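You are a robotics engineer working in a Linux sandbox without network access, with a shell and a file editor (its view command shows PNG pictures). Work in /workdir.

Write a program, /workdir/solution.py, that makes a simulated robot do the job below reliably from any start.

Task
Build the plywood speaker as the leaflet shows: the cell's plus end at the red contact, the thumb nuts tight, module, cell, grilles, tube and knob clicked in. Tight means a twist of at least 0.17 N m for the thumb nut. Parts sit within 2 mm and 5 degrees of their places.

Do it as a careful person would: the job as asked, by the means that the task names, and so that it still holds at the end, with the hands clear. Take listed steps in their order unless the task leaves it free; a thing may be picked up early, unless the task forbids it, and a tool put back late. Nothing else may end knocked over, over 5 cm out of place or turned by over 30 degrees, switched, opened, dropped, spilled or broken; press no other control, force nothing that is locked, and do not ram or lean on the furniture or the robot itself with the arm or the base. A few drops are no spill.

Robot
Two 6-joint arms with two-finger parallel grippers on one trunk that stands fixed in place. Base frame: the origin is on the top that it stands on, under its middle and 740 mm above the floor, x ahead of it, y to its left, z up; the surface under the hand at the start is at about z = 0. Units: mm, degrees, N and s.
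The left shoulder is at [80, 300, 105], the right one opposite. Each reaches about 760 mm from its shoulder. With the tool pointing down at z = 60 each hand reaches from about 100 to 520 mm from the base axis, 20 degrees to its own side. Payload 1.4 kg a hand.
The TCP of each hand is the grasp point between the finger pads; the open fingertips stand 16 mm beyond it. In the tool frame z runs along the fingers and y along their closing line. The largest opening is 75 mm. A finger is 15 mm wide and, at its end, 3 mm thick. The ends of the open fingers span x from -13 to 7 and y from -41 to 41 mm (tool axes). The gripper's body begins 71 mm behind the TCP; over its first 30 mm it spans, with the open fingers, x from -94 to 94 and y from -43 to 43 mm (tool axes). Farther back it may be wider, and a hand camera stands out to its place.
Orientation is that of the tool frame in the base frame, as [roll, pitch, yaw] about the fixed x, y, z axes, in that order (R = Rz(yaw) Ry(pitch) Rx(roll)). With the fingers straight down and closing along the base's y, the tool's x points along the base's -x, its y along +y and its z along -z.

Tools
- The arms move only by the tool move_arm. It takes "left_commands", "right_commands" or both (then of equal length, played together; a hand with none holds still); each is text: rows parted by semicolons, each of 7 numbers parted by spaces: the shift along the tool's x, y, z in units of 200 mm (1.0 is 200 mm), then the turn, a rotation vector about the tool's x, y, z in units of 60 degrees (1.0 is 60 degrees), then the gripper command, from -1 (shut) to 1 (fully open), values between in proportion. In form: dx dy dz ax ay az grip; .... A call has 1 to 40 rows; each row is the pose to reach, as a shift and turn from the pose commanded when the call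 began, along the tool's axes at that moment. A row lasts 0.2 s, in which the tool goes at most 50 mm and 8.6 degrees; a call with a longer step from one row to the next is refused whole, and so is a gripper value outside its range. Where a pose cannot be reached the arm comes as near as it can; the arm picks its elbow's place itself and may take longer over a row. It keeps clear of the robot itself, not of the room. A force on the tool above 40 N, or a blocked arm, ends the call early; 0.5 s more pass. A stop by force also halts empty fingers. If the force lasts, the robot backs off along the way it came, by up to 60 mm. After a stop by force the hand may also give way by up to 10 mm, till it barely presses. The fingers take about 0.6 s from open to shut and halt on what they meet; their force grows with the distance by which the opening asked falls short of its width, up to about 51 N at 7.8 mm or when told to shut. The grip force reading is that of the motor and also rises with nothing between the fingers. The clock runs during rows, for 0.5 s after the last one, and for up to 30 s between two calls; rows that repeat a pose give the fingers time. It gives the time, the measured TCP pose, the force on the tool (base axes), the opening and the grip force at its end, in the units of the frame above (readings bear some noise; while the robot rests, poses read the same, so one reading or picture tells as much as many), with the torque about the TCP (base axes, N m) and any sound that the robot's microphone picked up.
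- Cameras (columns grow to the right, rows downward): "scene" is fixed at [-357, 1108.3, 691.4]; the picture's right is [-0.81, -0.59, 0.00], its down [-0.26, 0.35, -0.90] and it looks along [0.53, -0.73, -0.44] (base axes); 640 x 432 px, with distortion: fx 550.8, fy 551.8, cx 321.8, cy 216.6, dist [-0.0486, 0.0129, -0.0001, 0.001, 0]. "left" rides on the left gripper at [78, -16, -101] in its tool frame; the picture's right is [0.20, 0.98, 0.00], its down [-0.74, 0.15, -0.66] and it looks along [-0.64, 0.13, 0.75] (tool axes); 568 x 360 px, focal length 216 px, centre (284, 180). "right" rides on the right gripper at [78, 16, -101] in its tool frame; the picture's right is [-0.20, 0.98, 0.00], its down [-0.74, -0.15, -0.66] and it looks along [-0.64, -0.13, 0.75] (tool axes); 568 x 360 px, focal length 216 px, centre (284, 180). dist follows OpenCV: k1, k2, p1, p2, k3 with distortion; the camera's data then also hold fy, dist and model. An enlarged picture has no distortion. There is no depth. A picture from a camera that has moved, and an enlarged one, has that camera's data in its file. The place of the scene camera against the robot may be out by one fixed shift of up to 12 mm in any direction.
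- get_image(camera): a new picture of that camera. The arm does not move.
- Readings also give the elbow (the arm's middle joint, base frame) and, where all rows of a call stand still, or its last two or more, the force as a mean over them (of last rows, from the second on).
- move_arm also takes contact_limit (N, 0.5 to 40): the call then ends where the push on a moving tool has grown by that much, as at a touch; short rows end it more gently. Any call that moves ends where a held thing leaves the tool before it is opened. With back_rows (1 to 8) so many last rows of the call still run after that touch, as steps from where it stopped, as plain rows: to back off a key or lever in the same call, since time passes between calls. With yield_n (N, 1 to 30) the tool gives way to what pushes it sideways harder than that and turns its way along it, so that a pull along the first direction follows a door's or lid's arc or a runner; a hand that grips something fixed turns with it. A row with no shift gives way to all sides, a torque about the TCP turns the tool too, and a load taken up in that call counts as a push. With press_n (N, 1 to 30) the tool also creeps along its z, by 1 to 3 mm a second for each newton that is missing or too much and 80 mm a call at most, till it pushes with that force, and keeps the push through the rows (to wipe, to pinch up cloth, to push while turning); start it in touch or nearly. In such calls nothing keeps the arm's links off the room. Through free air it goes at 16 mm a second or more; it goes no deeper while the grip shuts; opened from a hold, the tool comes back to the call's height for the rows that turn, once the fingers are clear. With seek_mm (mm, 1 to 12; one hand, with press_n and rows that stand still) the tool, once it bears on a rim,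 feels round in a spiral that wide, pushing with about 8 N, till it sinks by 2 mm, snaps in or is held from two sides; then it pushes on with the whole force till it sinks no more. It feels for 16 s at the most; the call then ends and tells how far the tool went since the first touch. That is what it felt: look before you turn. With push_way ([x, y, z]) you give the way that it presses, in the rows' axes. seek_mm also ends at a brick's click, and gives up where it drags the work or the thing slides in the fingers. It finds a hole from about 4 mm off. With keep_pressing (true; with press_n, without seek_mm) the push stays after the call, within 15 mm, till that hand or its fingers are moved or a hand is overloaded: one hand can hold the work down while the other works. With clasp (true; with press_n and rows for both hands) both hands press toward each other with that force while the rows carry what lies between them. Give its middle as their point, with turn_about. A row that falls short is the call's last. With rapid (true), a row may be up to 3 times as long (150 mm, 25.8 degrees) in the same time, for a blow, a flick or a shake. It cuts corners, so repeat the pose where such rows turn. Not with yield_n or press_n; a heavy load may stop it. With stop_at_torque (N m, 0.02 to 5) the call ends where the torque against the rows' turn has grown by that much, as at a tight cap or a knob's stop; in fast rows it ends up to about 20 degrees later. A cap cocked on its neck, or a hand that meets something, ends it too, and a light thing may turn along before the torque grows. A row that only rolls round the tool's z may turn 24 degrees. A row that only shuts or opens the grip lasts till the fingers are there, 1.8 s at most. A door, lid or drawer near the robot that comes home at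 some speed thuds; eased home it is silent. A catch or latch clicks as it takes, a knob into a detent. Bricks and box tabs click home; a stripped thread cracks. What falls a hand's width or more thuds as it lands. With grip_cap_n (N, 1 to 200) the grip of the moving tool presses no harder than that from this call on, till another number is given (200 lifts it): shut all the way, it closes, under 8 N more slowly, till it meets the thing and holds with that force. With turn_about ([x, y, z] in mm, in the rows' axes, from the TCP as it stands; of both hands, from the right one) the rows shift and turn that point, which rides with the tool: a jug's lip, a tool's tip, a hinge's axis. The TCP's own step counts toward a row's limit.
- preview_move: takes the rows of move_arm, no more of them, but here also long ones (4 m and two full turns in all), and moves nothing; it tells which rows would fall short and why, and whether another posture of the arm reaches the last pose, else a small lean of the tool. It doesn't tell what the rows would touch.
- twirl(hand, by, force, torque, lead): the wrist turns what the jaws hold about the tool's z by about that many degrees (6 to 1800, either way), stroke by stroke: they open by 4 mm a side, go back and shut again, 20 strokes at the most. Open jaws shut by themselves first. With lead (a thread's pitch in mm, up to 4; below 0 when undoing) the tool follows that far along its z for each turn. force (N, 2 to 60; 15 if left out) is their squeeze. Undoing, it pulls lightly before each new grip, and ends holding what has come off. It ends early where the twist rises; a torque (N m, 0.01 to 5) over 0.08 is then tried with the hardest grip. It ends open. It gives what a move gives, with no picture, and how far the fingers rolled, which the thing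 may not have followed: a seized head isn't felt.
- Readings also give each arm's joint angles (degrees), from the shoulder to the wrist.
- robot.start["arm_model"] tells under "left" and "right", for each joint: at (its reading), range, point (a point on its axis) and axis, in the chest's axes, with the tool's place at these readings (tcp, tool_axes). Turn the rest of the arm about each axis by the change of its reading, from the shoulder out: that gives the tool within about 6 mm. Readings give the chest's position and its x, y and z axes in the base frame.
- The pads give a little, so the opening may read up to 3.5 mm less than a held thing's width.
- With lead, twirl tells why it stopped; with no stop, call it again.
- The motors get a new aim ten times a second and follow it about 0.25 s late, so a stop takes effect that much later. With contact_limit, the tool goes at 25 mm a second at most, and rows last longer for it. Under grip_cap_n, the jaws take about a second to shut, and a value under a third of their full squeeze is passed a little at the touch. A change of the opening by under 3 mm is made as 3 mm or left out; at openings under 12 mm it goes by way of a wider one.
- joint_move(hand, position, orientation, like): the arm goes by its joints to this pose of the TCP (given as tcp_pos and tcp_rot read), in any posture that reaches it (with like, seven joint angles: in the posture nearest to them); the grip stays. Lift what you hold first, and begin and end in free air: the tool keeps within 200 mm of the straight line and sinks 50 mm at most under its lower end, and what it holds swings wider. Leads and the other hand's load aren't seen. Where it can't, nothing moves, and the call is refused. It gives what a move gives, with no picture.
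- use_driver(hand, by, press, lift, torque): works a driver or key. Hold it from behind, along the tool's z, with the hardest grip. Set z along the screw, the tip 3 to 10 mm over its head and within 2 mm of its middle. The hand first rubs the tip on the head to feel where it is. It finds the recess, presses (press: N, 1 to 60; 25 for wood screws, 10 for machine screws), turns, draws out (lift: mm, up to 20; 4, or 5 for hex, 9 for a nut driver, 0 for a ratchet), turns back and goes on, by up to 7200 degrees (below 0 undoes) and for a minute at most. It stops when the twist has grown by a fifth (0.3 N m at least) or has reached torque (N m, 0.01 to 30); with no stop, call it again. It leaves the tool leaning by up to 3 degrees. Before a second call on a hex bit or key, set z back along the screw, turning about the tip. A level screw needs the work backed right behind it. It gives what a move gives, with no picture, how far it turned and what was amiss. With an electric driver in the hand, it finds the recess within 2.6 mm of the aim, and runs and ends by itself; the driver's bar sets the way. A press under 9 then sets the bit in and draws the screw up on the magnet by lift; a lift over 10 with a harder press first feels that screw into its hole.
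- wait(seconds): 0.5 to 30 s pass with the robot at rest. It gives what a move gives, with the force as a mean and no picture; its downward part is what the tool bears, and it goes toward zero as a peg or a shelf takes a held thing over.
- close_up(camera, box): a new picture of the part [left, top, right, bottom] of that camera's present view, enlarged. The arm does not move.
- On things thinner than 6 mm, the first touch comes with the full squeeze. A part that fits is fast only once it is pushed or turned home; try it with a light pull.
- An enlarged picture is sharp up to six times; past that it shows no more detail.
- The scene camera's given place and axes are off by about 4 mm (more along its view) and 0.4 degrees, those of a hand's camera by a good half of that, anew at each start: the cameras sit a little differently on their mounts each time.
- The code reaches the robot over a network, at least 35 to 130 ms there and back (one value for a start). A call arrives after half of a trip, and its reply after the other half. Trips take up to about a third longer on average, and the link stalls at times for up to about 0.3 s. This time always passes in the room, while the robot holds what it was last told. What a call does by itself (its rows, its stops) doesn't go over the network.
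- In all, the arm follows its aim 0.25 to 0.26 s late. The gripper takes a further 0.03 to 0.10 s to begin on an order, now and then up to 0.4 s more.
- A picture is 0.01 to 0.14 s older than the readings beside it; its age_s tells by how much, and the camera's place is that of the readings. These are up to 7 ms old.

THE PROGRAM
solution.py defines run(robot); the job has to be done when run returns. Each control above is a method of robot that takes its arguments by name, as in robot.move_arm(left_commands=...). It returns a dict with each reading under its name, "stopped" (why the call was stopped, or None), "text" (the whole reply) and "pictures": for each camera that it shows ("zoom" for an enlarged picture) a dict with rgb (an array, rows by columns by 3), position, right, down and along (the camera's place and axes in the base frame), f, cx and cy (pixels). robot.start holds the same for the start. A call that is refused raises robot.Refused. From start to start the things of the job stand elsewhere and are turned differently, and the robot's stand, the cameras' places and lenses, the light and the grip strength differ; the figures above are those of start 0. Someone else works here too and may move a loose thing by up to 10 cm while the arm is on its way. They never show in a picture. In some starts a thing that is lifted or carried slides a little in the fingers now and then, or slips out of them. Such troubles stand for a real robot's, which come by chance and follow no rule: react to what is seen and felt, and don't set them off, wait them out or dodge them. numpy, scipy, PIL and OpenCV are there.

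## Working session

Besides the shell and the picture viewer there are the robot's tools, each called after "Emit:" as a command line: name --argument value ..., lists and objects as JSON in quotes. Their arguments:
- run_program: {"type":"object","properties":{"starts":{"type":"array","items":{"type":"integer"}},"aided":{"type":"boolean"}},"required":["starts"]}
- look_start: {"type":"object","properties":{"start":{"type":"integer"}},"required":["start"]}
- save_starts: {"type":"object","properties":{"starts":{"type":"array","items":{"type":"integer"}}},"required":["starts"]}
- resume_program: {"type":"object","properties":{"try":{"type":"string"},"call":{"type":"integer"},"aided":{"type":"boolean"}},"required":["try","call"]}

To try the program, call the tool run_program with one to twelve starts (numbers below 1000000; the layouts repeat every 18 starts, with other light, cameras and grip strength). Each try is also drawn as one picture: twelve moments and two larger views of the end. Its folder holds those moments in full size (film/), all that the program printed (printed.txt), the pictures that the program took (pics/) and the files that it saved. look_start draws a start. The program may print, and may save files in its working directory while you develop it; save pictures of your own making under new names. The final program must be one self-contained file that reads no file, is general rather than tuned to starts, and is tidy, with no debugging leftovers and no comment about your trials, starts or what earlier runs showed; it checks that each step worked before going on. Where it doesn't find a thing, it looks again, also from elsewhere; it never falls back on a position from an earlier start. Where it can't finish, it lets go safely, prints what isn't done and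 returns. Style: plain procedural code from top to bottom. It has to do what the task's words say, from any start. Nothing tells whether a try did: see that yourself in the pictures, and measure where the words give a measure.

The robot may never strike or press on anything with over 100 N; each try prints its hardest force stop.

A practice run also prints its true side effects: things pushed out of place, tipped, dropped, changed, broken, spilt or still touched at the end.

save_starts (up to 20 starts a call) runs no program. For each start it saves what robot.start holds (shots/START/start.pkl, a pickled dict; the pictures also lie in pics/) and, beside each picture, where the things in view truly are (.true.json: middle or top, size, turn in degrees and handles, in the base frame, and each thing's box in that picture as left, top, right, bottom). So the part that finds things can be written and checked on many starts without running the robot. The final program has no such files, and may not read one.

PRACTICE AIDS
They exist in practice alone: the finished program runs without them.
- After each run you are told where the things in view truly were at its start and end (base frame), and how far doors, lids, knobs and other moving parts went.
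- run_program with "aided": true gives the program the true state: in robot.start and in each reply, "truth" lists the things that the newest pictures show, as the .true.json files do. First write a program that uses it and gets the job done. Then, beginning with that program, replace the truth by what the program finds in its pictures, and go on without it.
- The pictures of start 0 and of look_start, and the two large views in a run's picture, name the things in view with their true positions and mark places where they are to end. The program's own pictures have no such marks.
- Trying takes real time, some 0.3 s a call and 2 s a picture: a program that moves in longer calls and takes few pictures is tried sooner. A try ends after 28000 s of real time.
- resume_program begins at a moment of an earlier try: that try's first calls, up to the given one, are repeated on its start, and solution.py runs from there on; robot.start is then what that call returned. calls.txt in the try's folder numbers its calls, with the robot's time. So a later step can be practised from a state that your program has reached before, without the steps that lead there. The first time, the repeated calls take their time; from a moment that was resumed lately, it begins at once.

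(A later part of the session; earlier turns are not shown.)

```bash
cd /workdir && cat src/s00_head.py src/s10_geom.py src/s20_arm.py src/s50_move.py
```

```text
"""Builds the plywood speaker, part by part, guided by the hand cameras."""
import itertools
import math
from types import SimpleNamespace

import cv2
import numpy as np
from scipy.spatial import ConvexHull
from scipy.spatial.transform import Rotation
# ---------------------------------------------------------------- geometry

inv = np.linalg.inv
norm = np.linalg.norm
DOWN = np.diag([-1.0, 1.0, -1.0])


def rx(deg):
    c, s = math.cos(math.radians(deg)), math.sin(math.radians(deg))
    return np.array([[1, 0, 0], [0, c, -s], [0, s, c]])


def ry(deg):
    c, s = math.cos(math.radians(deg)), math.sin(math.radians(deg))
    return np.array([[c, 0, s], [0, 1, 0], [-s, 0, c]])


def rz(deg):
    c, s = math.cos(math.radians(deg)), math.sin(math.radians(deg))
    return np.array([[c, -s, 0], [s, c, 0], [0, 0, 1]])


def pose(R=None, p=(0, 0, 0)):
    T = np.eye(4)
    if R is not None:
        T[:3, :3] = R
    T[:3, 3] = p
    return T


def shift(x=0.0, y=0.0, z=0.0):
    return pose(None, (x, y, z))


def apply(T, points):
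    return np.asarray(points, float) @ T[:3, :3].T + T[:3, 3]


def from_vector(v):
    """Pose from a shift (mm) and a rotation vector (degrees)."""
    return pose(cv2.Rodrigues(np.radians(np.asarray(v[3:], float)))[0], v[:3])


def to_vector(T):
    return np.r_[T[:3, 3], Rotation.from_matrix(T[:3, :3]).as_rotvec(degrees=True)]


def wrap(deg, period=360.0):
    return (deg + period / 2) % period - period / 2


def heading(v):
    return math.degrees(math.atan2(v[1], v[0]))


def angle_between(a, b):
    return math.degrees(math.atan2(norm(np.cross(a, b)), np.dot(a, b)))


def turn_onto(a, b):
    """The smallest rotation that takes direction a to direction b."""
    axis = np.cross(a, b)
    if norm(axis) < 1e-9:
        return np.eye(3)
    return from_vector(np.r_[0, 0, 0, axis / norm(axis) * angle_between(a, b)])[:3, :3]


def tool(p, yaw=0.0, tilt=0.0, roll=0.0):
    """Tool pose: fingers down, camera facing along yaw, fingertips swung forward by tilt."""
    return pose(rz(yaw) @ ry(-tilt) @ rx(roll) @ DOWN, p)
# ---------------------------------------------------------------- the arms as they are read and as they truly stand

SIDE = {"left": 1, "right": -1}
OTHER = {"left": "right", "right": "left"}
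LOWEST = np.array([-148, -88, 2, -88, 2, -118])
HIGHEST = np.array([173, 118, 175, 88, 178, 118])
WRIST_TO_TCP = np.array([44.0, 0.0, 166.2])
UPPER_ARM, FOREARM, FOREARM_BEND = 264.0, math.hypot(60, 245), math.atan2(60, 245)
STIFFNESS = np.array([80, 80, 80, 10, 10, 10]) * 1000 * (np.pi / 180) ** 2
BACKLASH = np.array([0.18, 0.1, 0.1, 0.1, 0.1, 0.1])
DRAG = np.array([[0.35, 1.0, 0.6, 0.6, 0.7, 0.75], [0.35, 1.0, 1.1, 0.5, 0.7, 0.7]])

OFFSET, CAMERA, SAG, PLAY = slice(0, 6), slice(6, 12), slice(12, 17), slice(17, 23)
FOOT, GAIN, STRAY = slice(23, 29), slice(29, 35), slice(35, 41)
ERROR_MEAN = np.r_[0, 0.2, 0, 0.3, -1, 0, np.zeros(6), 0.7, 0.6, 0.8, 1.6, -1.4,
                   -0.18, -0.04, -0.02, -0.04, -0.06, -0.03, np.zeros(18)]
ERROR_SIGMA = np.r_[0.8, 0.9, 0.9, 1.2, 1.2, 2.5, 3, 3, 3.5, 0.7, 0.7, 0.7, np.full(5, 0.8),
                    np.full(6, 0.05), 3, 3, 3, 0.7, 0.7, 0.3, np.full(6, 1.0), np.full(3, 0.35), np.full(3, 0.1)]


def shoulder(hand):
    return np.array([60.0, 300.0 * SIDE[hand], 105.0])


def forward(hand, q):
    """The tool's pose as it is read at joint angles q."""
    side, pitch = SIDE[hand], q[1] + q[2] + q[3] - 180
    swing = rz(-side * q[0])
    wrist = [20, 0, 0] + ry(q[1])[:, 2] * UPPER_ARM + ry(q[1] + q[2]) @ [-60, 0, 245] - ry(pitch)[:, 2] * 74
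    R = swing @ ry(pitch) @ rx(side * (q[4] - 90)) @ rz(side * q[5]) @ DOWN
    return pose(R, shoulder(hand) + swing @ wrist + R @ WRIST_TO_TCP)


def inverse(hand, T):
    """Joint angles for one tool pose or a stack of them; a stretched elbow stands for out of reach."""
    side, D = SIDE[hand], T[..., :3, :3] @ DOWN
    x, y, z = np.moveaxis(T[..., :3, 3] - T[..., :3, :3] @ WRIST_TO_TCP - shoulder(hand), -1, 0)
    swing = np.arctan2(y, x)
    c, s = np.cos(swing)[..., None], np.sin(swing)[..., None]
    ahead, across = c * D[..., 0, :] + s * D[..., 1, :], c * D[..., 1, :] - s * D[..., 0, :]
    pitch = np.arctan2(ahead[..., 2], D[..., 2, 2])
    out, up = np.hypot(x, y) - 20 + 74 * np.sin(pitch), z + 74 * np.cos(pitch)
    bend = np.arccos(np.clip((out ** 2 + up ** 2 - UPPER_ARM ** 2 - FOREARM ** 2) / (2 * UPPER_ARM * FOREARM), -1, 1))
    lean = np.arctan2(out, up) - np.arctan2(FOREARM * np.sin(bend), UPPER_ARM + FOREARM * np.cos(bend))
    elbow = bend + FOREARM_BEND
    return np.degrees(np.stack([-side * swing, lean, elbow, pitch + np.pi - lean - elbow,
                                np.pi / 2 - side * np.arcsin(np.clip(across[..., 2], -1, 1)),
                                side * np.arctan2(across[..., 0], across[..., 1])], axis=-1))


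def room(q):
    """Degrees left to the nearest joint limit, or to an elbow that is too straight."""
    return np.minimum(np.minimum(q - LOWEST, HIGHEST - q).min(axis=-1), q[..., 2] - 35)


def jacobian(hand, q):
    """The tool's shift and turn, in base axes, for one degree of each joint."""
    T = forward(hand, q)
    moves = np.array([to_vector(inv(T) @ forward(hand, q + 0.01 * e)) * 100 for e in np.eye(6)]).T
    return np.vstack([T[:3, :3] @ moves[:3], T[:3, :3] @ moves[3:]])


def joint_errors(q, play, errors):
    """How far the links truly stand from the motors' readings."""
    angles = np.stack([q[..., 1], q[..., 1] + q[..., 2] - 13.8, q[..., 1:4].sum(-1), q[..., 4] - 90], axis=-1)
    a, b, c, d, e = errors[SAG]
    levers = np.array([[0, a, 0, 0, 0, 0], [0, b, c, 0, 0, 0], [0, 0, 0, d, 0, 0], [0, 0, 0, 0, e, 0]])
    return (errors[OFFSET] + (np.sin(np.radians(angles)) - [0, 1, 0, 0]) @ levers + errors[PLAY] * play
            + errors[GAIN] * (q - [55, 10, 90, 75, 90, -30]) / 100)


def foot_error(hand, errors):
    foot = shift(*shoulder(hand)[:2])
    return foot @ from_vector(errors[FOOT]) @ inv(foot)


def true_tool(arm, q=None, errors=None):
    """Where the tool truly is, at the present joint readings or at q."""
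    q, errors = arm.q if q is None else q, arm.errors if errors is None else errors
    links = forward(arm.hand, q + joint_errors(q, arm.play, errors))
    return foot_error(arm.hand, errors) @ links @ from_vector(errors[STRAY])


def camera_mount(arm, errors=None):
    return arm.mount @ from_vector((arm.errors if errors is None else errors)[CAMERA])


def true_camera(arm, errors=None):
    return true_tool(arm, None, errors) @ camera_mount(arm, errors)


def joints_for(arm, T):
    """The joint readings at which the tool truly has pose T (or a stack of poses)."""
    links = inverse(arm.hand, inv(foot_error(arm.hand, arm.errors)) @ T @ inv(from_vector(arm.errors[STRAY])))
    q = links
    for _ in range(2):
        q = links - joint_errors(q, arm.play, arm.errors)
    return q


def read_pose(reading, hand):
    R = Rotation.from_euler("xyz", reading[hand + "_tcp_rot"], degrees=True).as_matrix()
    return pose(R, reading[hand + "_tcp_pos"])


def picture_pose(pic):
    axes = np.array([pic["right"], pic["down"], pic["along"]]).T
    return pose(Rotation.from_matrix(axes).as_matrix(), pic["position"])
# ---------------------------------------------------------------- room for the hand

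PULSE_GAIN = np.array([0.42, 0.6, 0.65, 0.48, 0.38, 0.52])
PULSE_SCATTER = np.array([0.06, 0.1, 0.12, 0.11, 0.05, 0.1])


class Trouble(Exception):
    """A step did not go as planned."""


class Gone(Trouble):
    """A thing is not where it was thought to be."""

    def __init__(self, thing):
        super().__init__(f"the {thing.kind} is not where it was")
        self.thing = thing


def surroundings_shape():
    """The table, the arms' feet and the camera pole."""
    s = new_shape()
    add_box(s, (-400, 1000), (-1000, 1000), (-200, 0), edges=False)
    add_round(s, 0, 55, 500, 45)
    for hand in SIDE:
        add_round(s, 0, 40, 140, 40, *shoulder(hand)[:2])
    return s


def beside_board_shape():
    """Space kept free round the board, for the leaflet that leans behind it."""
    s = new_shape()
    add_solid(s, [(x, y, z) for x, z in ((192, -11), (360, 250), (400, -11)) for y in (-230, 200)])
    return s


def unseen_shape():
    s = new_shape()
    add_box(s, (100, 700), (-700, 700), (0, 100), edges=False)
    return s


SURROUNDINGS, BESIDE_BOARD, UNSEEN = surroundings_shape(), beside_board_shape(), unseen_shape()


def obstacles(w, without=()):
    """The convex solids that stand about, as bounds and planes in the base frame."""
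    placed = [(SURROUNDINGS, np.eye(4))]
    placed += [(BESIDE_BOARD, w.marks["board"].pose)] if w.surveyed else [(UNSEEN, np.eye(4))]
    placed += [(SHAPES[thing.kind], pose_of(w, thing)) for thing in w.things
               if thing.frame not in SIDE and not any(thing is other for other in without)]
    solids = []
    for shape, T in placed:
        for planes, corners in zip(shape["solids"], shape["corners"]):
            corners = apply(T, corners)
            solids.append((corners.min(0), corners.max(0), planes @ inv(T)))
    return solids


def hand_points(gap):
    """Points all over the gripper and its camera, in the tool's frame."""
    points = []
    for z in (16, 13, 10, 6, 2, -3, -8, -14, -20, -27, -35, -44):
        back = np.interp(-z, [-16, 6, 27, 45], [-4.5, -22.9, -49, -66])
        thick = np.interp(-z, [-16, 11.1, 44], [2.9, 7.7, 20.8])
        for part in np.linspace(0, 1, int((7 - back) / 7) + 2):
            outside = thick + part * (min(thick, 5) - thick)
            points += [(7 + part * (back - 7), side * (gap / 2 + y), z) for side in (-1, 1) for y in (0, outside)]
    points += [(x, y, -52) for x in np.linspace(-98, 14, 9) for y in np.linspace(-62, 62, 9)]
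    points += [(x, y, z) for x in (-92, 14) for y in (-62, 0, 62) for z in (-75, -100)]
    points += [(x, y, z) for x in (-76, -12) for y in (-25, 25) for z in (-130, -170, -200)]
    points += [(x, y, z) for x in (45, 80, 106) for y in (-30, 0, 30) for z in (-94, -125)]
    return np.array(points, float)


def clearances(solids, poses, points, cap=25.0, doubt=0.04):
    """For each tool pose, how far the points stay from the solids, less an allowance for their lever."""
    placed = (points @ poses[:, :3, :3].transpose(0, 2, 1) + poses[:, None, :3, 3]).reshape(-1, 3)
    gaps = np.full(len(placed), cap + 10.0)
    low, high = placed.min(0) - cap, placed.max(0) + cap
    for first, last, planes in solids:
        if (first < high).all() and (last > low).all():
            near = np.flatnonzero(placed[:, 2] < last[2] + cap)
            near = near[((placed[near, :2] > first[:2] - cap) & (placed[near, :2] < last[:2] + cap)).all(1)]
            gaps[near] = np.minimum(gaps[near], (placed[near] @ planes[:, :3].T + planes[:, 3]).max(1, initial=-99))
    allowance = doubt * np.maximum(norm(points, axis=1) - 25, 0)
    return np.minimum((gaps.reshape(len(poses), -1) - allowance).min(1), cap)


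def carried_points(arm):
    points = hand_points(arm.gap)
    if arm.held is None:
        return points
    shape = SHAPES[arm.held.kind]
    return np.vstack([points, apply(arm.held.pose, np.vstack([shape["points"][::3]] + shape["corners"]))])


# ---------------------------------------------------------------- moving

def send(w, hand, aims, **options):
    """Play joint aims as rows of move_arm. Returns the reason of a stop, or None."""
    arm, steps = w.arms[hand], []
    for before, aim in zip([arm.aim] + aims, aims):
        move = to_vector(inv(forward(hand, before)) @ forward(hand, aim))
        n = int(max(norm(move[:3]) / 46, norm(move[3:]) / 8.2)) + 1
        steps += [np.clip(before + (aim - before) * (k + 1) / n, LOWEST + 0.3, HIGHEST - 0.3) for k in range(n)]
    while steps:
        rows, start = [], inv(forward(hand, arm.aim))
        while steps and len(rows) < 40 and (not rows or norm(rows[-1][3:6]) < 2.7):
            arm.aim = steps.pop(0)
            rows.append(np.r_[to_vector(start @ forward(hand, arm.aim)) / np.repeat([200, 60], 3), arm.grip])
        text = "; ".join(" ".join(f"{value:.6f}" for value in row) for row in rows)
        reading = take_reading(w, w.robot.move_arm(**{hand + "_commands": text}, **options))
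        w.clicks += "snap" in reading["text"] or "click" in reading["text"]
        if reading["stopped"]:
            arm.aim, arm.sure = arm.q, "is now the measured one" in reading["stopped"]
            return reading["stopped"]
    return None


def at_rest(arm, q):
    """The aim at which the joints have no urge to leave q."""
    return q + (arm.drag[0] - arm.drag[1]) / 2


def resync(w, hand):
    """After a stop the commanded pose is not known: command it anew, in free air."""
    arm = w.arms[hand]
    arm.aim = at_rest(arm, arm.q)
    T = forward(hand, arm.aim)
    angles = Rotation.from_matrix(T[:3, :3]).as_euler("xyz", degrees=True)
    take_reading(w, w.robot.joint_move(hand=hand, position=T[:3, 3].tolist(), orientation=angles.tolist(),
                                       like=np.insert(arm.q, 2, 0).tolist()))
    arm.sure = True


def eased(n):
    """So many shares of a way that starts and ends softly."""
    speeds = np.minimum(np.minimum(np.arange(n) + 0.6, n - 0.7 - np.arange(n)), 1.8)
    return np.cumsum(speeds) / speeds.sum()


def follow(w, hand, path, extra=0.0, **options):
    """Go through these joint angles, one a row, leading each joint by its friction."""
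    arm, aims, trend = w.arms[hand], [], np.zeros(6)
    first, play = arm.q, arm.play
    for step, q in zip(np.diff([first] + path, axis=0), path):
        trend = np.clip(trend + step / 0.3, -1, 1)
        aims.append(at_rest(arm, q) + trend * arm.drag.mean(0) + extra)
    stopped = send(w, hand, aims + [aims[-1], aims[-1], at_rest(arm, path[-1])], **options)
    if stopped:
        return stopped
    short = path[-1] - arm.q
    for step in np.diff([first + short] + path, axis=0):
        play = np.clip(play + step / BACKLASH, -1, 1)
    arm.play = play
    for j in np.flatnonzero((np.abs(path[-1] - path[max(len(path) - 5, 0)]) > 0.8) & arm.sure & (not options)):
        arm.drag[int(trend[j] < 0), j] += 0.3 * np.clip(short[j] * trend[j], -0.6, 0.6)
    return None


def glide(w, hand, way, pace=36.0):
    """Go softly to each of these joint angles in turn."""
    path = []
    for a, b in zip([w.arms[hand].q] + way, way):
        length = norm(np.diff([forward(hand, a + (b - a) * part)[:3, 3] for part in (0, 0.5, 1)], axis=0), axis=1).sum()
        turn = max(np.abs(b - a).max(), norm(to_vector(inv(forward(hand, a)) @ forward(hand, b))[3:]))
        path += [a + (b - a) * part for part in eased(int(max(length / pace, turn / 7)) + 3)]
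    stopped = follow(w, hand, path)
    if stopped:
        raise Trouble(stopped)


def straight(w, hand, T, pace=25.0):
    """Move the tool along a straight line to its true pose T."""
    arm = w.arms[hand]
    goal = joints_for(arm, T)
    if room(goal) < 0.5:
        raise Trouble("out of reach")
    glide(w, hand, [goal], pace)


def raised(arm, q, height):
    """Joint angles with the tool so much higher: straight up while that can be, then by the shoulder."""
    lifts = np.linspace(0, height, 12)
    ways = inverse(arm.hand, np.array([shift(z=z) for z in lifts]) @ forward(arm.hand, q))
    k = int(np.cumprod(room(ways[1:]) > min(2, room(q))).sum())
    reach = norm(forward(arm.hand, ways[k])[:2, 3] - shoulder(arm.hand)[:2]) - 20
    return ways[k] - [0, math.degrees((height - lifts[k]) / max(reach, 150)), 0, 0, 0, 0]


def rise(w, hand, height, pace=25.0):
    arm = w.arms[hand]
    glide(w, hand, [raised(arm, arm.q, height)], pace)
    if not arm.sure:
        resync(w, hand)


def travel(w, hand, goal):
    """Go to these joint angles, up and over whatever stands between."""
    arm, solids = w.arms[hand], obstacles(w)
    points = carried_points(arm)
    if not arm.sure:
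        resync(w, hand)
    levels = [true_tool(arm, q)[2, 3] for q in (arm.q, goal)]
    choices = []
    for level in np.arange(min(levels), max(levels) + 150, 14):
        a, b = (raised(arm, q, level - z) if level > z + 3 else q for q, z in zip((arm.q, goal), levels))
        parts = np.linspace(0, 1, int(np.abs(b - a).max() / 2.5) + 3)
        gaps = clearances(solids, np.array([true_tool(arm, a + (b - a) * part) for part in parts]), points)
        needed = min(16, 2 + 0.25 * norm(true_tool(arm, a)[:2, 3] - true_tool(arm, b)[:2, 3]) + 0.2 * abs(a[5] - b[5]))
        choices.append((gaps.min() - needed, a, b))
        if gaps.min() >= needed:
            break
    _, a, b = max(choices, key=lambda choice: choice[0])
    way = [q for q, skip in ((a, a is arm.q), (b, b is goal), (goal, False)) if not skip]
    glide(w, hand, way, 38 if arm.held is None else 30)


def settle(w, hand, T, tolerance, point=(0, 0, 10), levers=(0.6, 0.6, 0.5)):
    """Bring a point of the tool to where it is at pose T, by short pulses on the joints that do most good.

    The levers say how many mm of error a degree about each base axis is worth."""
    arm = w.arms[hand]
    J = jacobian(hand, arm.q)
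    J[:3] += np.cross(np.radians(J[3:].T), T[:3, :3] @ point).T
    J *= np.array([1, 1, 0.6, *levers])[:, None] / tolerance
    misses = []
    for _ in range(12):
        miss = J @ (joints_for(arm, T) - arm.q)
        misses.append(norm(miss))
        if misses[-1] < 1 or len(misses) > 5 and min(misses[-5:]) > 0.9 * min(misses[:-5]) and misses[-1] < 1.3 * min(misses):
            break
        choices = []
        for used in itertools.product((False, True), repeat=6):
            want = np.linalg.solve((J * used).T @ (J * used) + 0.05 * np.eye(6), (J * used).T @ miss)
            choices.append((norm(miss - J @ want) ** 2 + 0.5 * norm(J * used * PULSE_SCATTER) ** 2, want))
        want = min(choices[1:], key=lambda choice: choice[0])[1]
        way, before = np.sign(want), arm.q
        want = want - arm.errors[PLAY] * (way - arm.play) * np.abs(way)
        if np.abs(want).max() > 1.5:
            straight(w, hand, T)
            continue
        kick = 1.5 * way * np.where(way > 0, *arm.drag) + want / PULSE_GAIN
        stopped = send(w, hand, [np.where(way, before + kick, at_rest(arm, before)), at_rest(arm, before + want)])
        if stopped:
            raise Trouble(stopped)
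        for j in np.flatnonzero(way):
            short = (want[j] - arm.q[j] + before[j]) * way[j] / PULSE_GAIN[j] / 1.5
            arm.drag[int(way[j] < 0), j] += 0.5 * np.clip(short, -0.4, 0.4)
        arm.drag = np.clip(arm.drag, DRAG - 0.7, DRAG + 0.9)
    return misses[-1] < 1


def open_to(w, hand, gap, **options):
    """Set the fingers' opening, the arm holding still."""
    arm = w.arms[hand]
    arm.grip = float(np.clip(gap / 37.5 - 1, -1, 1))
    return send(w, hand, [arm.aim] * 2, **options)
```

```bash
cd /workdir && cat src/s35_filter.py src/s40_shapes.py src/s60_see.py
```

```text
# ---------------------------------------------------------------- learning the arms' errors from landmarks

SLOTS = {"left": slice(0, 41), "right": slice(41, 82), "board": slice(82, 88), "cabinet": slice(88, 94),
         "panel": slice(94, 100)}
FIT_FLOOR = np.diag(np.square([0.15, 0.15, 0.15, 0.06, 0.06, 0.06]))


def new_world(robot):
    """All that the program knows: the arms, the things found and one covariance for arms and landmarks."""
    w = SimpleNamespace(robot=robot, reading=robot.start, arms={}, things=[], marks={}, cov=np.eye(100),
                        surveyed=False, clicks=0)
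    for hand in SIDE:
        T = read_pose(robot.start, hand)
        q = inverse(hand, T)
        w.arms[hand] = SimpleNamespace(hand=hand, q=q, aim=q, sure=False, play=np.zeros(6), grip=1.0, gap=75.0,
                                       held=None, balance=None, errors=ERROR_MEAN.copy(), drag=DRAG.copy(),
                                       mount=inv(T) @ picture_pose(robot.start["pictures"][hand]))
        w.cov[SLOTS[hand], SLOTS[hand]] = np.diag(ERROR_SIGMA ** 2)
    return w


def take_reading(w, reading):
    """Note the joints; the part of an arm's error that no model explains changes as the arm moves."""
    w.reading = reading
    for hand, arm in w.arms.items():
        q = inverse(hand, read_pose(reading, hand))
        kept = math.exp(-np.maximum(np.abs(q - arm.q) - 0.1, 0).sum() / 25)
        arm.play = np.clip(arm.play + (q - arm.q) / BACKLASH, -1, 1)
        arm.q, arm.gap = q, reading[hand + "_finger_gap"]
        stray = np.arange(100)[SLOTS[hand]][STRAY]
        arm.errors[STRAY] *= kept
        w.cov[stray] *= kept
        w.cov[:, stray] *= kept
        w.cov[stray, stray] += (1 - kept ** 2) * ERROR_SIGMA[STRAY] ** 2
    return reading


def loosen(w, name, sigmas, forget=False):
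    """A landmark may have moved by so much; with forget, nothing else is known of it."""
    if forget:
        w.cov[SLOTS[name]] = 0
        w.cov[:, SLOTS[name]] = 0
    w.cov[SLOTS[name], SLOTS[name]] += np.diag(np.square(sigmas))


def expected(w, arm, name):
    """The pose in the camera's frame of a landmark or of the fingers, and its derivatives by the unknowns."""
    def seen(errors):
        if name == "fingers":
            return inv(camera_mount(arm, errors))
        return inv(true_camera(arm, errors)) @ w.marks[name].pose

    guess, H = seen(arm.errors), np.zeros((6, 100))
    back = inv(guess)
    moved = np.array([back @ seen(arm.errors + 0.01 * e) for e in np.eye(41)])
    H[:3, SLOTS[arm.hand]] = moved[:, :3, 3].T * 100
    H[3:, SLOTS[arm.hand]] = Rotation.from_matrix(moved[:, :3, :3]).as_rotvec(degrees=True).T * 100
    if name != "fingers":
        H[:, SLOTS[name]] = np.eye(6)
    return guess, H


def fit_noise(found):
    return inv(found["info"] / 4 + 1e-6 * np.eye(6)) + FIT_FLOOR


def learn(w, arm, name, found):
    """One iterated Kalman step with a landmark's fit."""
    errors = {hand: other.errors for hand, other in w.arms.items()}
    poses = {key: thing.pose for key, thing in w.marks.items()}
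    step = np.zeros(100)
    for _ in range(2):
        guess, H = expected(w, arm, name)
        gain = w.cov @ H.T @ inv(H @ w.cov @ H.T + fit_noise(found))
        step = gain @ (to_vector(inv(guess) @ found["T"]) + H @ step)
        for hand, other in w.arms.items():
            other.errors = errors[hand] + step[SLOTS[hand]]
        for key, thing in w.marks.items():
            thing.pose = poses[key] @ from_vector(step[SLOTS[key]])
    rest = np.eye(100) - gain @ H
    w.cov = rest @ w.cov @ rest.T + gain @ fit_noise(found) @ gain.T
# ---------------------------------------------------------------- the parts' shapes

def cabinet_shape(closed):
    """Origin in the middle of the rim; +x points to the red contact, +y to the cell's side."""
    s = new_shape()
    add_rectangle(s, -135, 135, -52, 52, 0, 3)
    add_rectangle(s, -135, 135, -52, 52, -52, 8)
    for a, b in CORNERS:
        add_line(s, (135 * a, 52 * b, -52), (135 * a, 52 * b, 0), 4)
        add_round(s, 5 * closed, 2.45, 13, 2.45, 123 * a, 40 * b)
    if closed:
        add_box(s, (-135, 135), (-52, 52), (-52, 5), edges=False)
        add_round(s, 5, 3, 16.5, 3, 0, -24, 1)
        add_panel_face(s, 5)
        return s
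    add_box(s, (-135, 135), (-52, 52), (-52, -45.8), edges=False)
    add_box(s, (-12.8, 12.8), (-16, -10), (-45.7, -22.3), edges=False)
    add_rectangle(s, -12.8, 12.8, -16, -10, -22.3, 2)
    for a in (-1, 1):
        add_box(s, (-135, 135), (46 * a, 52 * a), (-52, 0), edges=False)
        add_box(s, (129 * a, 135 * a), (-52, 52), (-52, 0), edges=False)
        for z, step in ((0, 3), (-45.7, 8)):
            add_line(s, (-116, 46 * a, z), (116, 46 * a, z), step)
            add_line(s, (129 * a, -33, z), (129 * a, 33, z), step)
        add_box(s, (34.4 * a, 36.5 * a), (12, 32), (-45.7, -26), edges=False)
        add_rectangle(s, 34.4 * a, 36.5 * a, 12, 32, -26, 2)
        for y in (12, 32):
            add_line(s, (35.4 * a, y, -45.7), (35.4 * a, y, -26), 3)
        add_circle(s, 19 * a, -34, -22, 3.5)
    for a, b in CORNERS:
        add_box(s, (117 * a, 129 * a), (34 * b, 46 * b), (-45.7, -0.2), edges=False)
        for end in ((117 * a, 46 * b, -0.2), (129 * a, 34 * b, -0.2), (117 * a, 34 * b, -45.7)):
            add_line(s, (117 * a, 34 * b, -0.2), end, 3)
        add_box(s, (38 * a, 50 * a), (41.6 * b, 46 * b), (-45.7, -1.2), edges=False)
        for x0, x1 in ((37.5, 39.7), (48.3, 50.5)):
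            add_rectangle(s, x0 * a, x1 * a, 41.4 * b, 46 * b, -1, 2)
    return s


def add_panel_face(s, z):
    for a in (-1, 1):
        add_line(s, (-131, 52 * a, z), (131, 52 * a, z))
        add_line(s, (135 * a, -48, z), (135 * a, 48, z))
        add_circle(s, 84 * a, 0, z, 22.4)
    add_circle(s, 0, 22, z, 11.3)
    add_circle(s, 0, -24, z, 4.1, 1.5)


def panel_shape():
    s = new_shape()
    add_box(s, (-135, 135), (-52, 52), (-5, 0), edges=False)
    add_panel_face(s, 0)
    add_rectangle(s, -135, 135, -52, 52, -5, 5)
    for a, b in CORNERS:
        add_circle(s, 123 * a, 40 * b, 0, 2.75, 1.2)
    return s


def turned_shape(outline, circles, step):
    """A round part from its outline and its circles, both as (z, radius), with the origin in its top."""
    s = new_shape()
    for upper, lower in zip(outline, outline[1:]):
        if upper[0] != lower[0]:
            add_round(s, *lower, *upper, step=step)
    for z, radius in circles:
        add_circle(s, 0, 0, z, radius, step)
    return s


def module_shape():
    """Origin in the top of the circuit board, under the shaft."""
    s = new_shape()
    add_box(s, (-24, 24), (-16, 16), (-1.6, 0), edges=False)
    for a in (-1, 1):
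        add_line(s, (-22, 16 * a, 0), (22, 16 * a, 0), 1)
        add_line(s, (24 * a, -14, 0), (24 * a, 14, 0), 1)
        add_circle(s, 19 * a, -10, 0, 1.9, 0.8)
    add_box(s, (-6.4, 6.4), (-6.4, 6.4), (0, 12), step=1.5)
    add_round(s, 12, 3, 37, 3, step=1.5)
    add_box(s, (-21.7, -10.7), (4.4, 14.3), (0, 8.8), step=2)
    for x, y, radius, z in ((13.8, 8.9, 3.3, 12.1), (19, 0, 2.7, 8.5)):
        add_round(s, 0, radius, z, radius, x, y)
        add_circle(s, x, y, z, radius, 1.2)
    return s


def partition_shape():
    s = new_shape()
    add_box(s, (-1.93, 1.93), (-45.2, 45.2), (-45.7, 0), step=2)
    return s


def board_shape():
    """The project board with its fixed holders; origin in the middle of the mat, x away from the robot."""
    s = new_shape()
    add_box(s, (-160, 160), (-360, 360), (-11, -1), edges=False)
    add_rectangle(s, -156, 156, -356, 356, 0, 5)
    add_rectangle(s, -159.7, 159.7, -359.3, 359.3, -1, 7)
    for y in (200, 260):
        add_box(s, (-50, 50), (y - 6.4, y + 6.4), (0, 11), step=4)
    for y in (200, 285):
        add_round(s, 0, 21, 7.4, 21, 108, y, 3)
        add_circle(s, 108, y, 7.4, 21, 3)
        add_circle(s, 108, y, 7.4, 16.6, 3)
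    for y in (275, 315):
        for xs, height in (((-121, -99), 2), ((-121.5, -119), 11), ((-101, -98.5), 11)):
            add_box(s, xs, (y - 1.5, y + 1.5), (0, height), edges=False)
    for x, y in ((-115, -200), (-115, -255), (-60, -200), (-60, -255)):
        add_round(s, 0, 2.2, 5, 1.5, x, y, outline=False)
    add_box(s, (-126, -94), (181, 229), (0, 8), edges=False)
    add_box(s, (-4.3, 24.3), (-219.3, -190.7), (0, 9.4), step=4)
    return s


def fingers_shape(gap):
    """The fingers, and the rail that they run on, in the tool's frame."""
    s = new_shape()
    for side in (-1, 1):
        inner, outer, back = (np.array(line) * [1, side, 1] + [0, side * gap / 2, 0] for line in FINGER_LINES)
        for line in (inner, outer, back):
            add_line(s, line[0], line[1], 1.5)
            add_line(s, line[1], line[2], 2)
        add_line(s, inner[0], outer[0], 0.6)
        add_line(s, inner[0], back[0], 1.5)
        add_solid(s, [line[k] for line in (inner, outer, back) for k in (0, 1)])
        add_solid(s, [line[k] for line in (inner, outer, back) for k in (1, 2)] + [back[2] + [-49, 0, -23]])
    add_box(s, (-98, 14), (-62, 62), (-90, -48), edges=False)
    return s


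CORNERS = ((-1, -1), (-1, 1), (1, -1), (1, 1))
FINGER_LINES = (((7, 0, 16), (7, 0.27, 0), (7.7, 3.16, -50)),
                ((7, 2.87, 16), (7, 7.66, -11.1), (7.7, 20.8, -44)),
                ((-4.5, 0, 16), (-22.9, 0.27, -6), (-49, 3.16, -27)))
SHAPES = {
    "board": board_shape(),
    "cabinet": cabinet_shape(False),
    "speaker": cabinet_shape(True),
    "panel": panel_shape(),
    "module": module_shape(),
    "partition": partition_shape(),
    "cell": turned_shape([(30.5, 9.1), (-32.3, 9.1)], [(30.5, 9.1), (-32.3, 9.1)], 1.0),
    "nut": turned_shape([(0, 10.8), (-10, 10.8), (-10, 6), (-15, 6)], [(0, 10.8), (0, 2.75), (-10, 10.8)], 1.0),
    "driver": turned_shape([(0, 26), (-6, 26), (-6, 21), (-22, 16), (-34, 16)],
                           [(0, 26), (-6, 26), (0, 22.3), (0, 18.5), (-34, 16)], 2.0),
    "grille": turned_shape([(0, 29.5), (-10, 29.5)],
                           [(0, 29.5), (0, 29.45), (-10, 29.5), (0, 26.6), (0, 22.4), (0, 15.2), (0, 9.6)], 2.0),
    "tube": turned_shape([(0, 15), (-7, 15), (-7, 11.2), (-30, 11.2)], [(0, 15), (-7, 15), (0, 9.5)], 1.0),
    "knob": turned_shape([(0, 9.5), (-1.5, 11), (-16.5, 11)], [(0, 9.5), (-1.5, 11), (-16.5, 11)], 1.0),
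}
# ---------------------------------------------------------------- seeing

def new_thing(kind):
    return SimpleNamespace(kind=kind, frame="base", pose=np.eye(4), merit=0.0, done=False, shunned=[])


def frame_pose(w, frame):
    if frame in SIDE:
        return true_tool(w.arms[frame])
    return np.eye(4) if frame == "base" else pose_of(w, w.marks[frame])


def pose_of(w, thing):
    """A thing's pose in the base frame; it is kept in the frame of the board, cabinet or hand that has it."""
    return frame_pose(w, thing.frame) @ thing.pose


def set_pose(w, thing, T, frame):
    thing.frame, thing.pose = frame, inv(frame_pose(w, frame)) @ T


def take_picture(w, hand, box=None):
    """A picture, or a close-up, with where its camera truly was and what the fingers hid."""
    arm = w.arms[hand]
    if box is None:
        pic = w.robot.get_image(camera=hand)["pictures"][hand]
    else:
        pic = w.robot.close_up(camera=hand, box=[float(v) for v in box])["pictures"]["zoom"]
    return dict(pic, hand=hand, balance=arm.balance, camera=true_camera(arm),
                fingers=(fingers_shape(arm.gap), inv(camera_mount(arm)), 0.8))


def zoom_on(w, hand, points, margin=8.0, most=3.6):
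    """A close-up of these points of the base frame, or None if they are not in view."""
    seen = apply(inv(true_camera(w.arms[hand])), points)
    uv = seen[:, :2] / np.maximum(seen[:, 2:], 1) * 216 + [284, 180]
    pad = margin * 216 / max(np.median(seen[:, 2]), 40)
    low, high = np.clip(uv.min(0) - pad, 0, [568, 360]), np.clip(uv.max(0) + pad, 0, [568, 360])
    if (high - low).min() < 2 * pad:
        return None
    size = np.array([568, 360]) * max(((high - low) / [568, 360]).max(), 1 / most)
    corner = np.clip((low + high - size) / 2, 0, [568, 360] - size)
    return take_picture(w, hand, np.r_[corner, corner + size])


def bounds(shape):
    corners = np.vstack(shape["corners"])
    middle = (corners.min(0) + corners.max(0)) / 2
    return middle, norm(corners - middle, axis=1).max()


def blockers(w, pic, shape, T, thing=None):
    """The fingers and the other things that may hide a shape at pose T in the camera's frame."""
    to_camera, found = inv(pic["camera"]), [pic["fingers"]]
    middle, radius = bounds(shape)
    target = apply(T, middle)
    for other in w.things:
        U = to_camera @ pose_of(w, other)
        centre, size = bounds(SHAPES[other.kind])
        centre = apply(U, centre)
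        cone = sum(math.degrees(math.asin(min(1, r / norm(c)))) for r, c in ((radius, target), (size, centre)))
        if other is not thing and angle_between(centre, target) < cone:
            found.append((SHAPES[other.kind], U, -0.6 if other.kind in ("board", "speaker") else 0.3))
    return found


def colour_share(pic, shape, T, hiders):
    """How well the picture has the shape's colours where they should show."""
    eye, matches = inv(T)[:3, 3], []
    for colour, points, normals in shape["patches"]:
        uv = np.round(project(pic, apply(T, points))).astype(int)
        keep = (uv >= 0).all(1) & (uv < pic["rgb"].shape[1::-1]).all(1)
        keep &= ((eye - points) * normals).sum(1) > 0.25 * norm(eye - points, axis=1)
        keep &= ~hidden(shape["solids"], eye, points + 2.5 * normals, -0.5)
        for other, U, margin in hiders:
            keep &= ~hidden(other["solids"], inv(U)[:3, 3], apply(inv(U) @ T, points), margin)
        matches += list(colour_map(pic, colour)[uv[keep, 1], uv[keep, 0]])
    return float(np.mean(matches)) if matches else 0.5


def fit_thing(w, pic, thing, T, spread):
    """Fit a thing near pose T of the base frame; the result also holds the pose found there."""
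    camera, shape = pic["camera"], SHAPES[thing.kind]
    guess = inv(camera) @ T
    hiders = blockers(w, pic, shape, guess, thing)
    if thing.kind in ROUND:
        spread = spread * np.outer(*[[1, 1, 1, 1, 1, 0.01]] * 2)
    found = fit(pic, shape, guess, spread, hiders, 5 if thing.kind in SMALL_KINDS else 1)
    off = to_vector(inv(guess) @ found["T"])
    found["pose"], found["strain"] = camera @ found["T"], math.sqrt(off @ inv(spread) @ off)
    found["colour"] = colour_share(pic, shape, found["T"], hiders)
    return found


def spread_for(T, sigmas):
    """A covariance in the frame of pose T from sigmas along and about the base axes."""
    R = np.kron(np.eye(2), T[:3, :3])
    return R.T @ np.diag(np.square(sigmas)) @ R


def calibrate_fingers(w, hand):
    """See where the open fingers stand in the hand's camera."""
    arm = w.arms[hand]
    pic = take_picture(w, hand, (160, 90, 408, 247))
    guess, H = expected(w, arm, "fingers")
    found = fit(pic, fingers_shape(arm.gap), guess, H @ w.cov @ H.T + 4 * FIT_FLOOR)
    if found["share"] > 0.35:
        learn(w, arm, "fingers", found)


def track(w, pic, name):
    """Fit a landmark where it is expected and learn from that. None: too little of it is in view."""
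    arm, thing = w.arms[pic["hand"]], w.marks[name]
    guess, H = expected(w, arm, name)
    shape, pic["camera"] = SHAPES[thing.kind], true_camera(arm)
    if len(visible_edges(pic, shape, guess, blockers(w, pic, shape, guess, thing))[0]) < 40:
        return None
    doubt = H @ w.cov @ H.T
    found = fit_thing(w, pic, thing, thing.pose, 2 * doubt + np.diag(np.square([0.7, 0.7, 0.7, 0.3, 0.3, 0.3])))
    off = to_vector(inv(guess) @ found["T"])
    surprise = off @ inv(doubt + fit_noise(found)) @ off
    good = found["share"] > (0.3 if name == "board" else 0.42) and found["count"] > 25 and surprise < 60
    if good:
        learn(w, arm, name, found)
        pic["camera"] = true_camera(arm)
    return good


def ground_height(w, xy):
    """The height of the mat or the table at these places."""
    if "board" not in w.marks:
        return np.zeros(len(xy))
    board = w.marks["board"].pose
    on_board = np.abs((xy - board[:2, 3]) @ board[:2, :2]) < [160, 360]
    return np.where(on_board.all(1), board[2, 3], 0.0)


def covered(w, pic, kinds):
    """A mask of what the gripper and the known things of these kinds cover in the picture."""
    mask = np.zeros(pic["rgb"].shape[:2], np.uint8)
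    placed = [pic["fingers"][:2]]
    placed += [(SHAPES[t.kind], inv(pic["camera"]) @ pose_of(w, t)) for t in w.things if t.kind in kinds]
    for shape, T in placed:
        for corners in shape["corners"]:
            seen = apply(T, corners)
            if seen[:, 2].max() > 20:
                outline = np.clip(project(pic, seen), -20000, 20000).astype(np.int32)
                cv2.fillConvexPoly(mask, cv2.convexHull(outline), 1)
    return cv2.dilate(mask, np.ones((5, 5), np.uint8))


def look_up(pic, image, seen):
    """The image's values at points of the camera's frame; -1 outside the picture."""
    uv = project(pic, seen).astype(np.float32)
    flat = np.round(uv).astype(np.int32)
    inside = (flat >= 0).all(-1) & (flat < image.shape[::-1]).all(-1)
    return np.where(inside, image[flat[..., 1] * inside, flat[..., 0] * inside], -1)


def colour_votes(pic, shape, maps, R, places):
    """For the shape turned by R at each place: its patches' summed match, and how many show and should."""
    origins = apply(inv(pic["camera"]), places).astype(np.float32)
    R = (pic["camera"][:3, :3].T @ R).astype(np.float32)
    votes = np.zeros((3, len(places)))
    for colour, points, normals in shape["patches"]:
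        values = look_up(pic, maps[colour], origins[:, None] + points.astype(np.float32) @ R.T)
        facing = origins @ (normals @ R.T).T < -0.25 * norm(origins, axis=1, keepdims=True)
        votes += [(facing * values.clip(0, 1)).sum(1), (facing & (values >= 0)).sum(1), facing.sum(1)]
    return votes


def masked_maps(pic, shape, unseen):
    return {colour: np.where(unseen, -1, colour_map(pic, colour)) for colour, _, _ in shape["patches"]}


def ground_grid(w, area, step):
    places = np.mgrid[area[0]:area[1]:step, area[2]:area[3]:step].reshape(2, -1).T
    return np.c_[places, ground_height(w, places)]


def scan_large(w, pics, kind):
    """The pose at which these pictures together best show the board's, cabinet's or panel's colours."""
    shape, height = SHAPES[kind], KINDS[kind][2][0][1]
    places = ground_grid(w, (200, 440, -200, 240) if kind == "board" else (100, 520, -240, 280), 10)
    places[:, 2] = 11 * (kind != "board") + height
    maps = [masked_maps(pic, shape, covered(w, pic, []) | (~colour_map(pic, "plain") & (kind == "board"))) for pic in pics]
    best = (-1.0, None)
    for yaws in (np.arange(-3, 4, 3) if kind == "board" else np.arange(0, 180, 12), np.arange(-9, 10, 3)):
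        if best[1] is not None:
            places, yaws = best[1][:3, 3] + np.mgrid[-16:17:4, -16:17:4, :1].reshape(3, -1).T, yaws + heading(best[1][:, 0])
        for yaw in yaws:
            match, shown, full = sum(colour_votes(pic, shape, m, rz(yaw), places) for pic, m in zip(pics, maps))
            scores = (match - 0.62 * shown) / np.sqrt(shown + 0.05 * full + 1)
            if scores.max() > best[0]:
                best = (scores.max(), pose(rz(yaw), places[scores.argmax()]))
    return best[1]


def scan_small(w, pic, kind, rests):
    """Poses on the mat or table at which the picture has this kind's colours, the best first."""
    shape, main = SHAPES[kind], SHAPES[kind]["patches"][0][0]
    middle, radius = bounds(shape)
    unseen = covered(w, pic, [k for k in SHAPES if k != "board"])
    if main == "wood":
        for point in apply(inv(pic["camera"]) @ w.marks["board"].pose, frame_points(158, 358, -4, 4)):
            cv2.circle(unseen, project(pic, point).clip(-999, 1999).astype(int), int(8 * pic["f"] / max(point[2], 60)), 1, -1)
    maps = masked_maps(pic, shape, unseen)
    from_main = cv2.distanceTransform((cv2.blur(maps[main], (5, 5)) < 0.5).astype(np.uint8), cv2.DIST_L2, 3)
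    grid = ground_grid(w, (60, 620, -560, 600), 3 if radius < 25 else 4)
    grid = grid[apply(inv(w.marks["board"].pose), grid)[:, 0] < 225]
    ways = np.array([rz(a)[:, 0] for a in range(0, 360, 30)])
    results = []
    for tilt, height in rests:
        places = grid + [0, 0, height]
        centres = apply(inv(pic["camera"]), places + [0, 0, (ry(tilt) @ middle)[2]])
        gaps = look_up(pic, from_main, centres) * centres[:, 2] / pic["f"]
        places = places[(gaps >= 0) & (gaps < 12) & (centres[:, 2] > 0)]
        turn = 360 if tilt % 180 else KINDS[kind][1]
        for yaw in np.arange(0, max(turn, 1), 15 if turn < 360 or tilt != 19 else 45) if len(places) else ():
            R = rz(yaw) @ ry(tilt)
            match, shown, full = colour_votes(pic, shape, maps, R, places)
            scores = match / np.maximum(shown, 0.8 * np.maximum(full, 1))
            top = np.flatnonzero(scores > 0.6)
            outline = apply(inv(pic["camera"]), places[top, None] + np.vstack(shape["corners"])[::2] @ R.T)
            outmost = np.argmax(outline / outline[..., 2:] @ ways.T, axis=1)
            halo = np.take_along_axis(outline, outmost[..., None], axis=1) + 4 * ways
            scores = scores[top] - 0.6 * look_up(pic, maps[main], halo).clip(0, 1).mean(1)
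            results += [(scores[k], pose(R, places[top[k]])) for k in np.argsort(-scores)[:40] if scores[k] > 0.55]
    best = []
    for score, T in sorted(results, key=lambda result: -result[0]):
        rivals = [U for _, U in best if norm(U[:2, 3] - T[:2, 3]) < radius]
        if len(best) < 8 and len(rivals) < 2 and all(norm(to_vector(inv(U) @ T)[3:]) > 17 for U in rivals):
            best.append((score, T))
    return [T for _, T in best]
```

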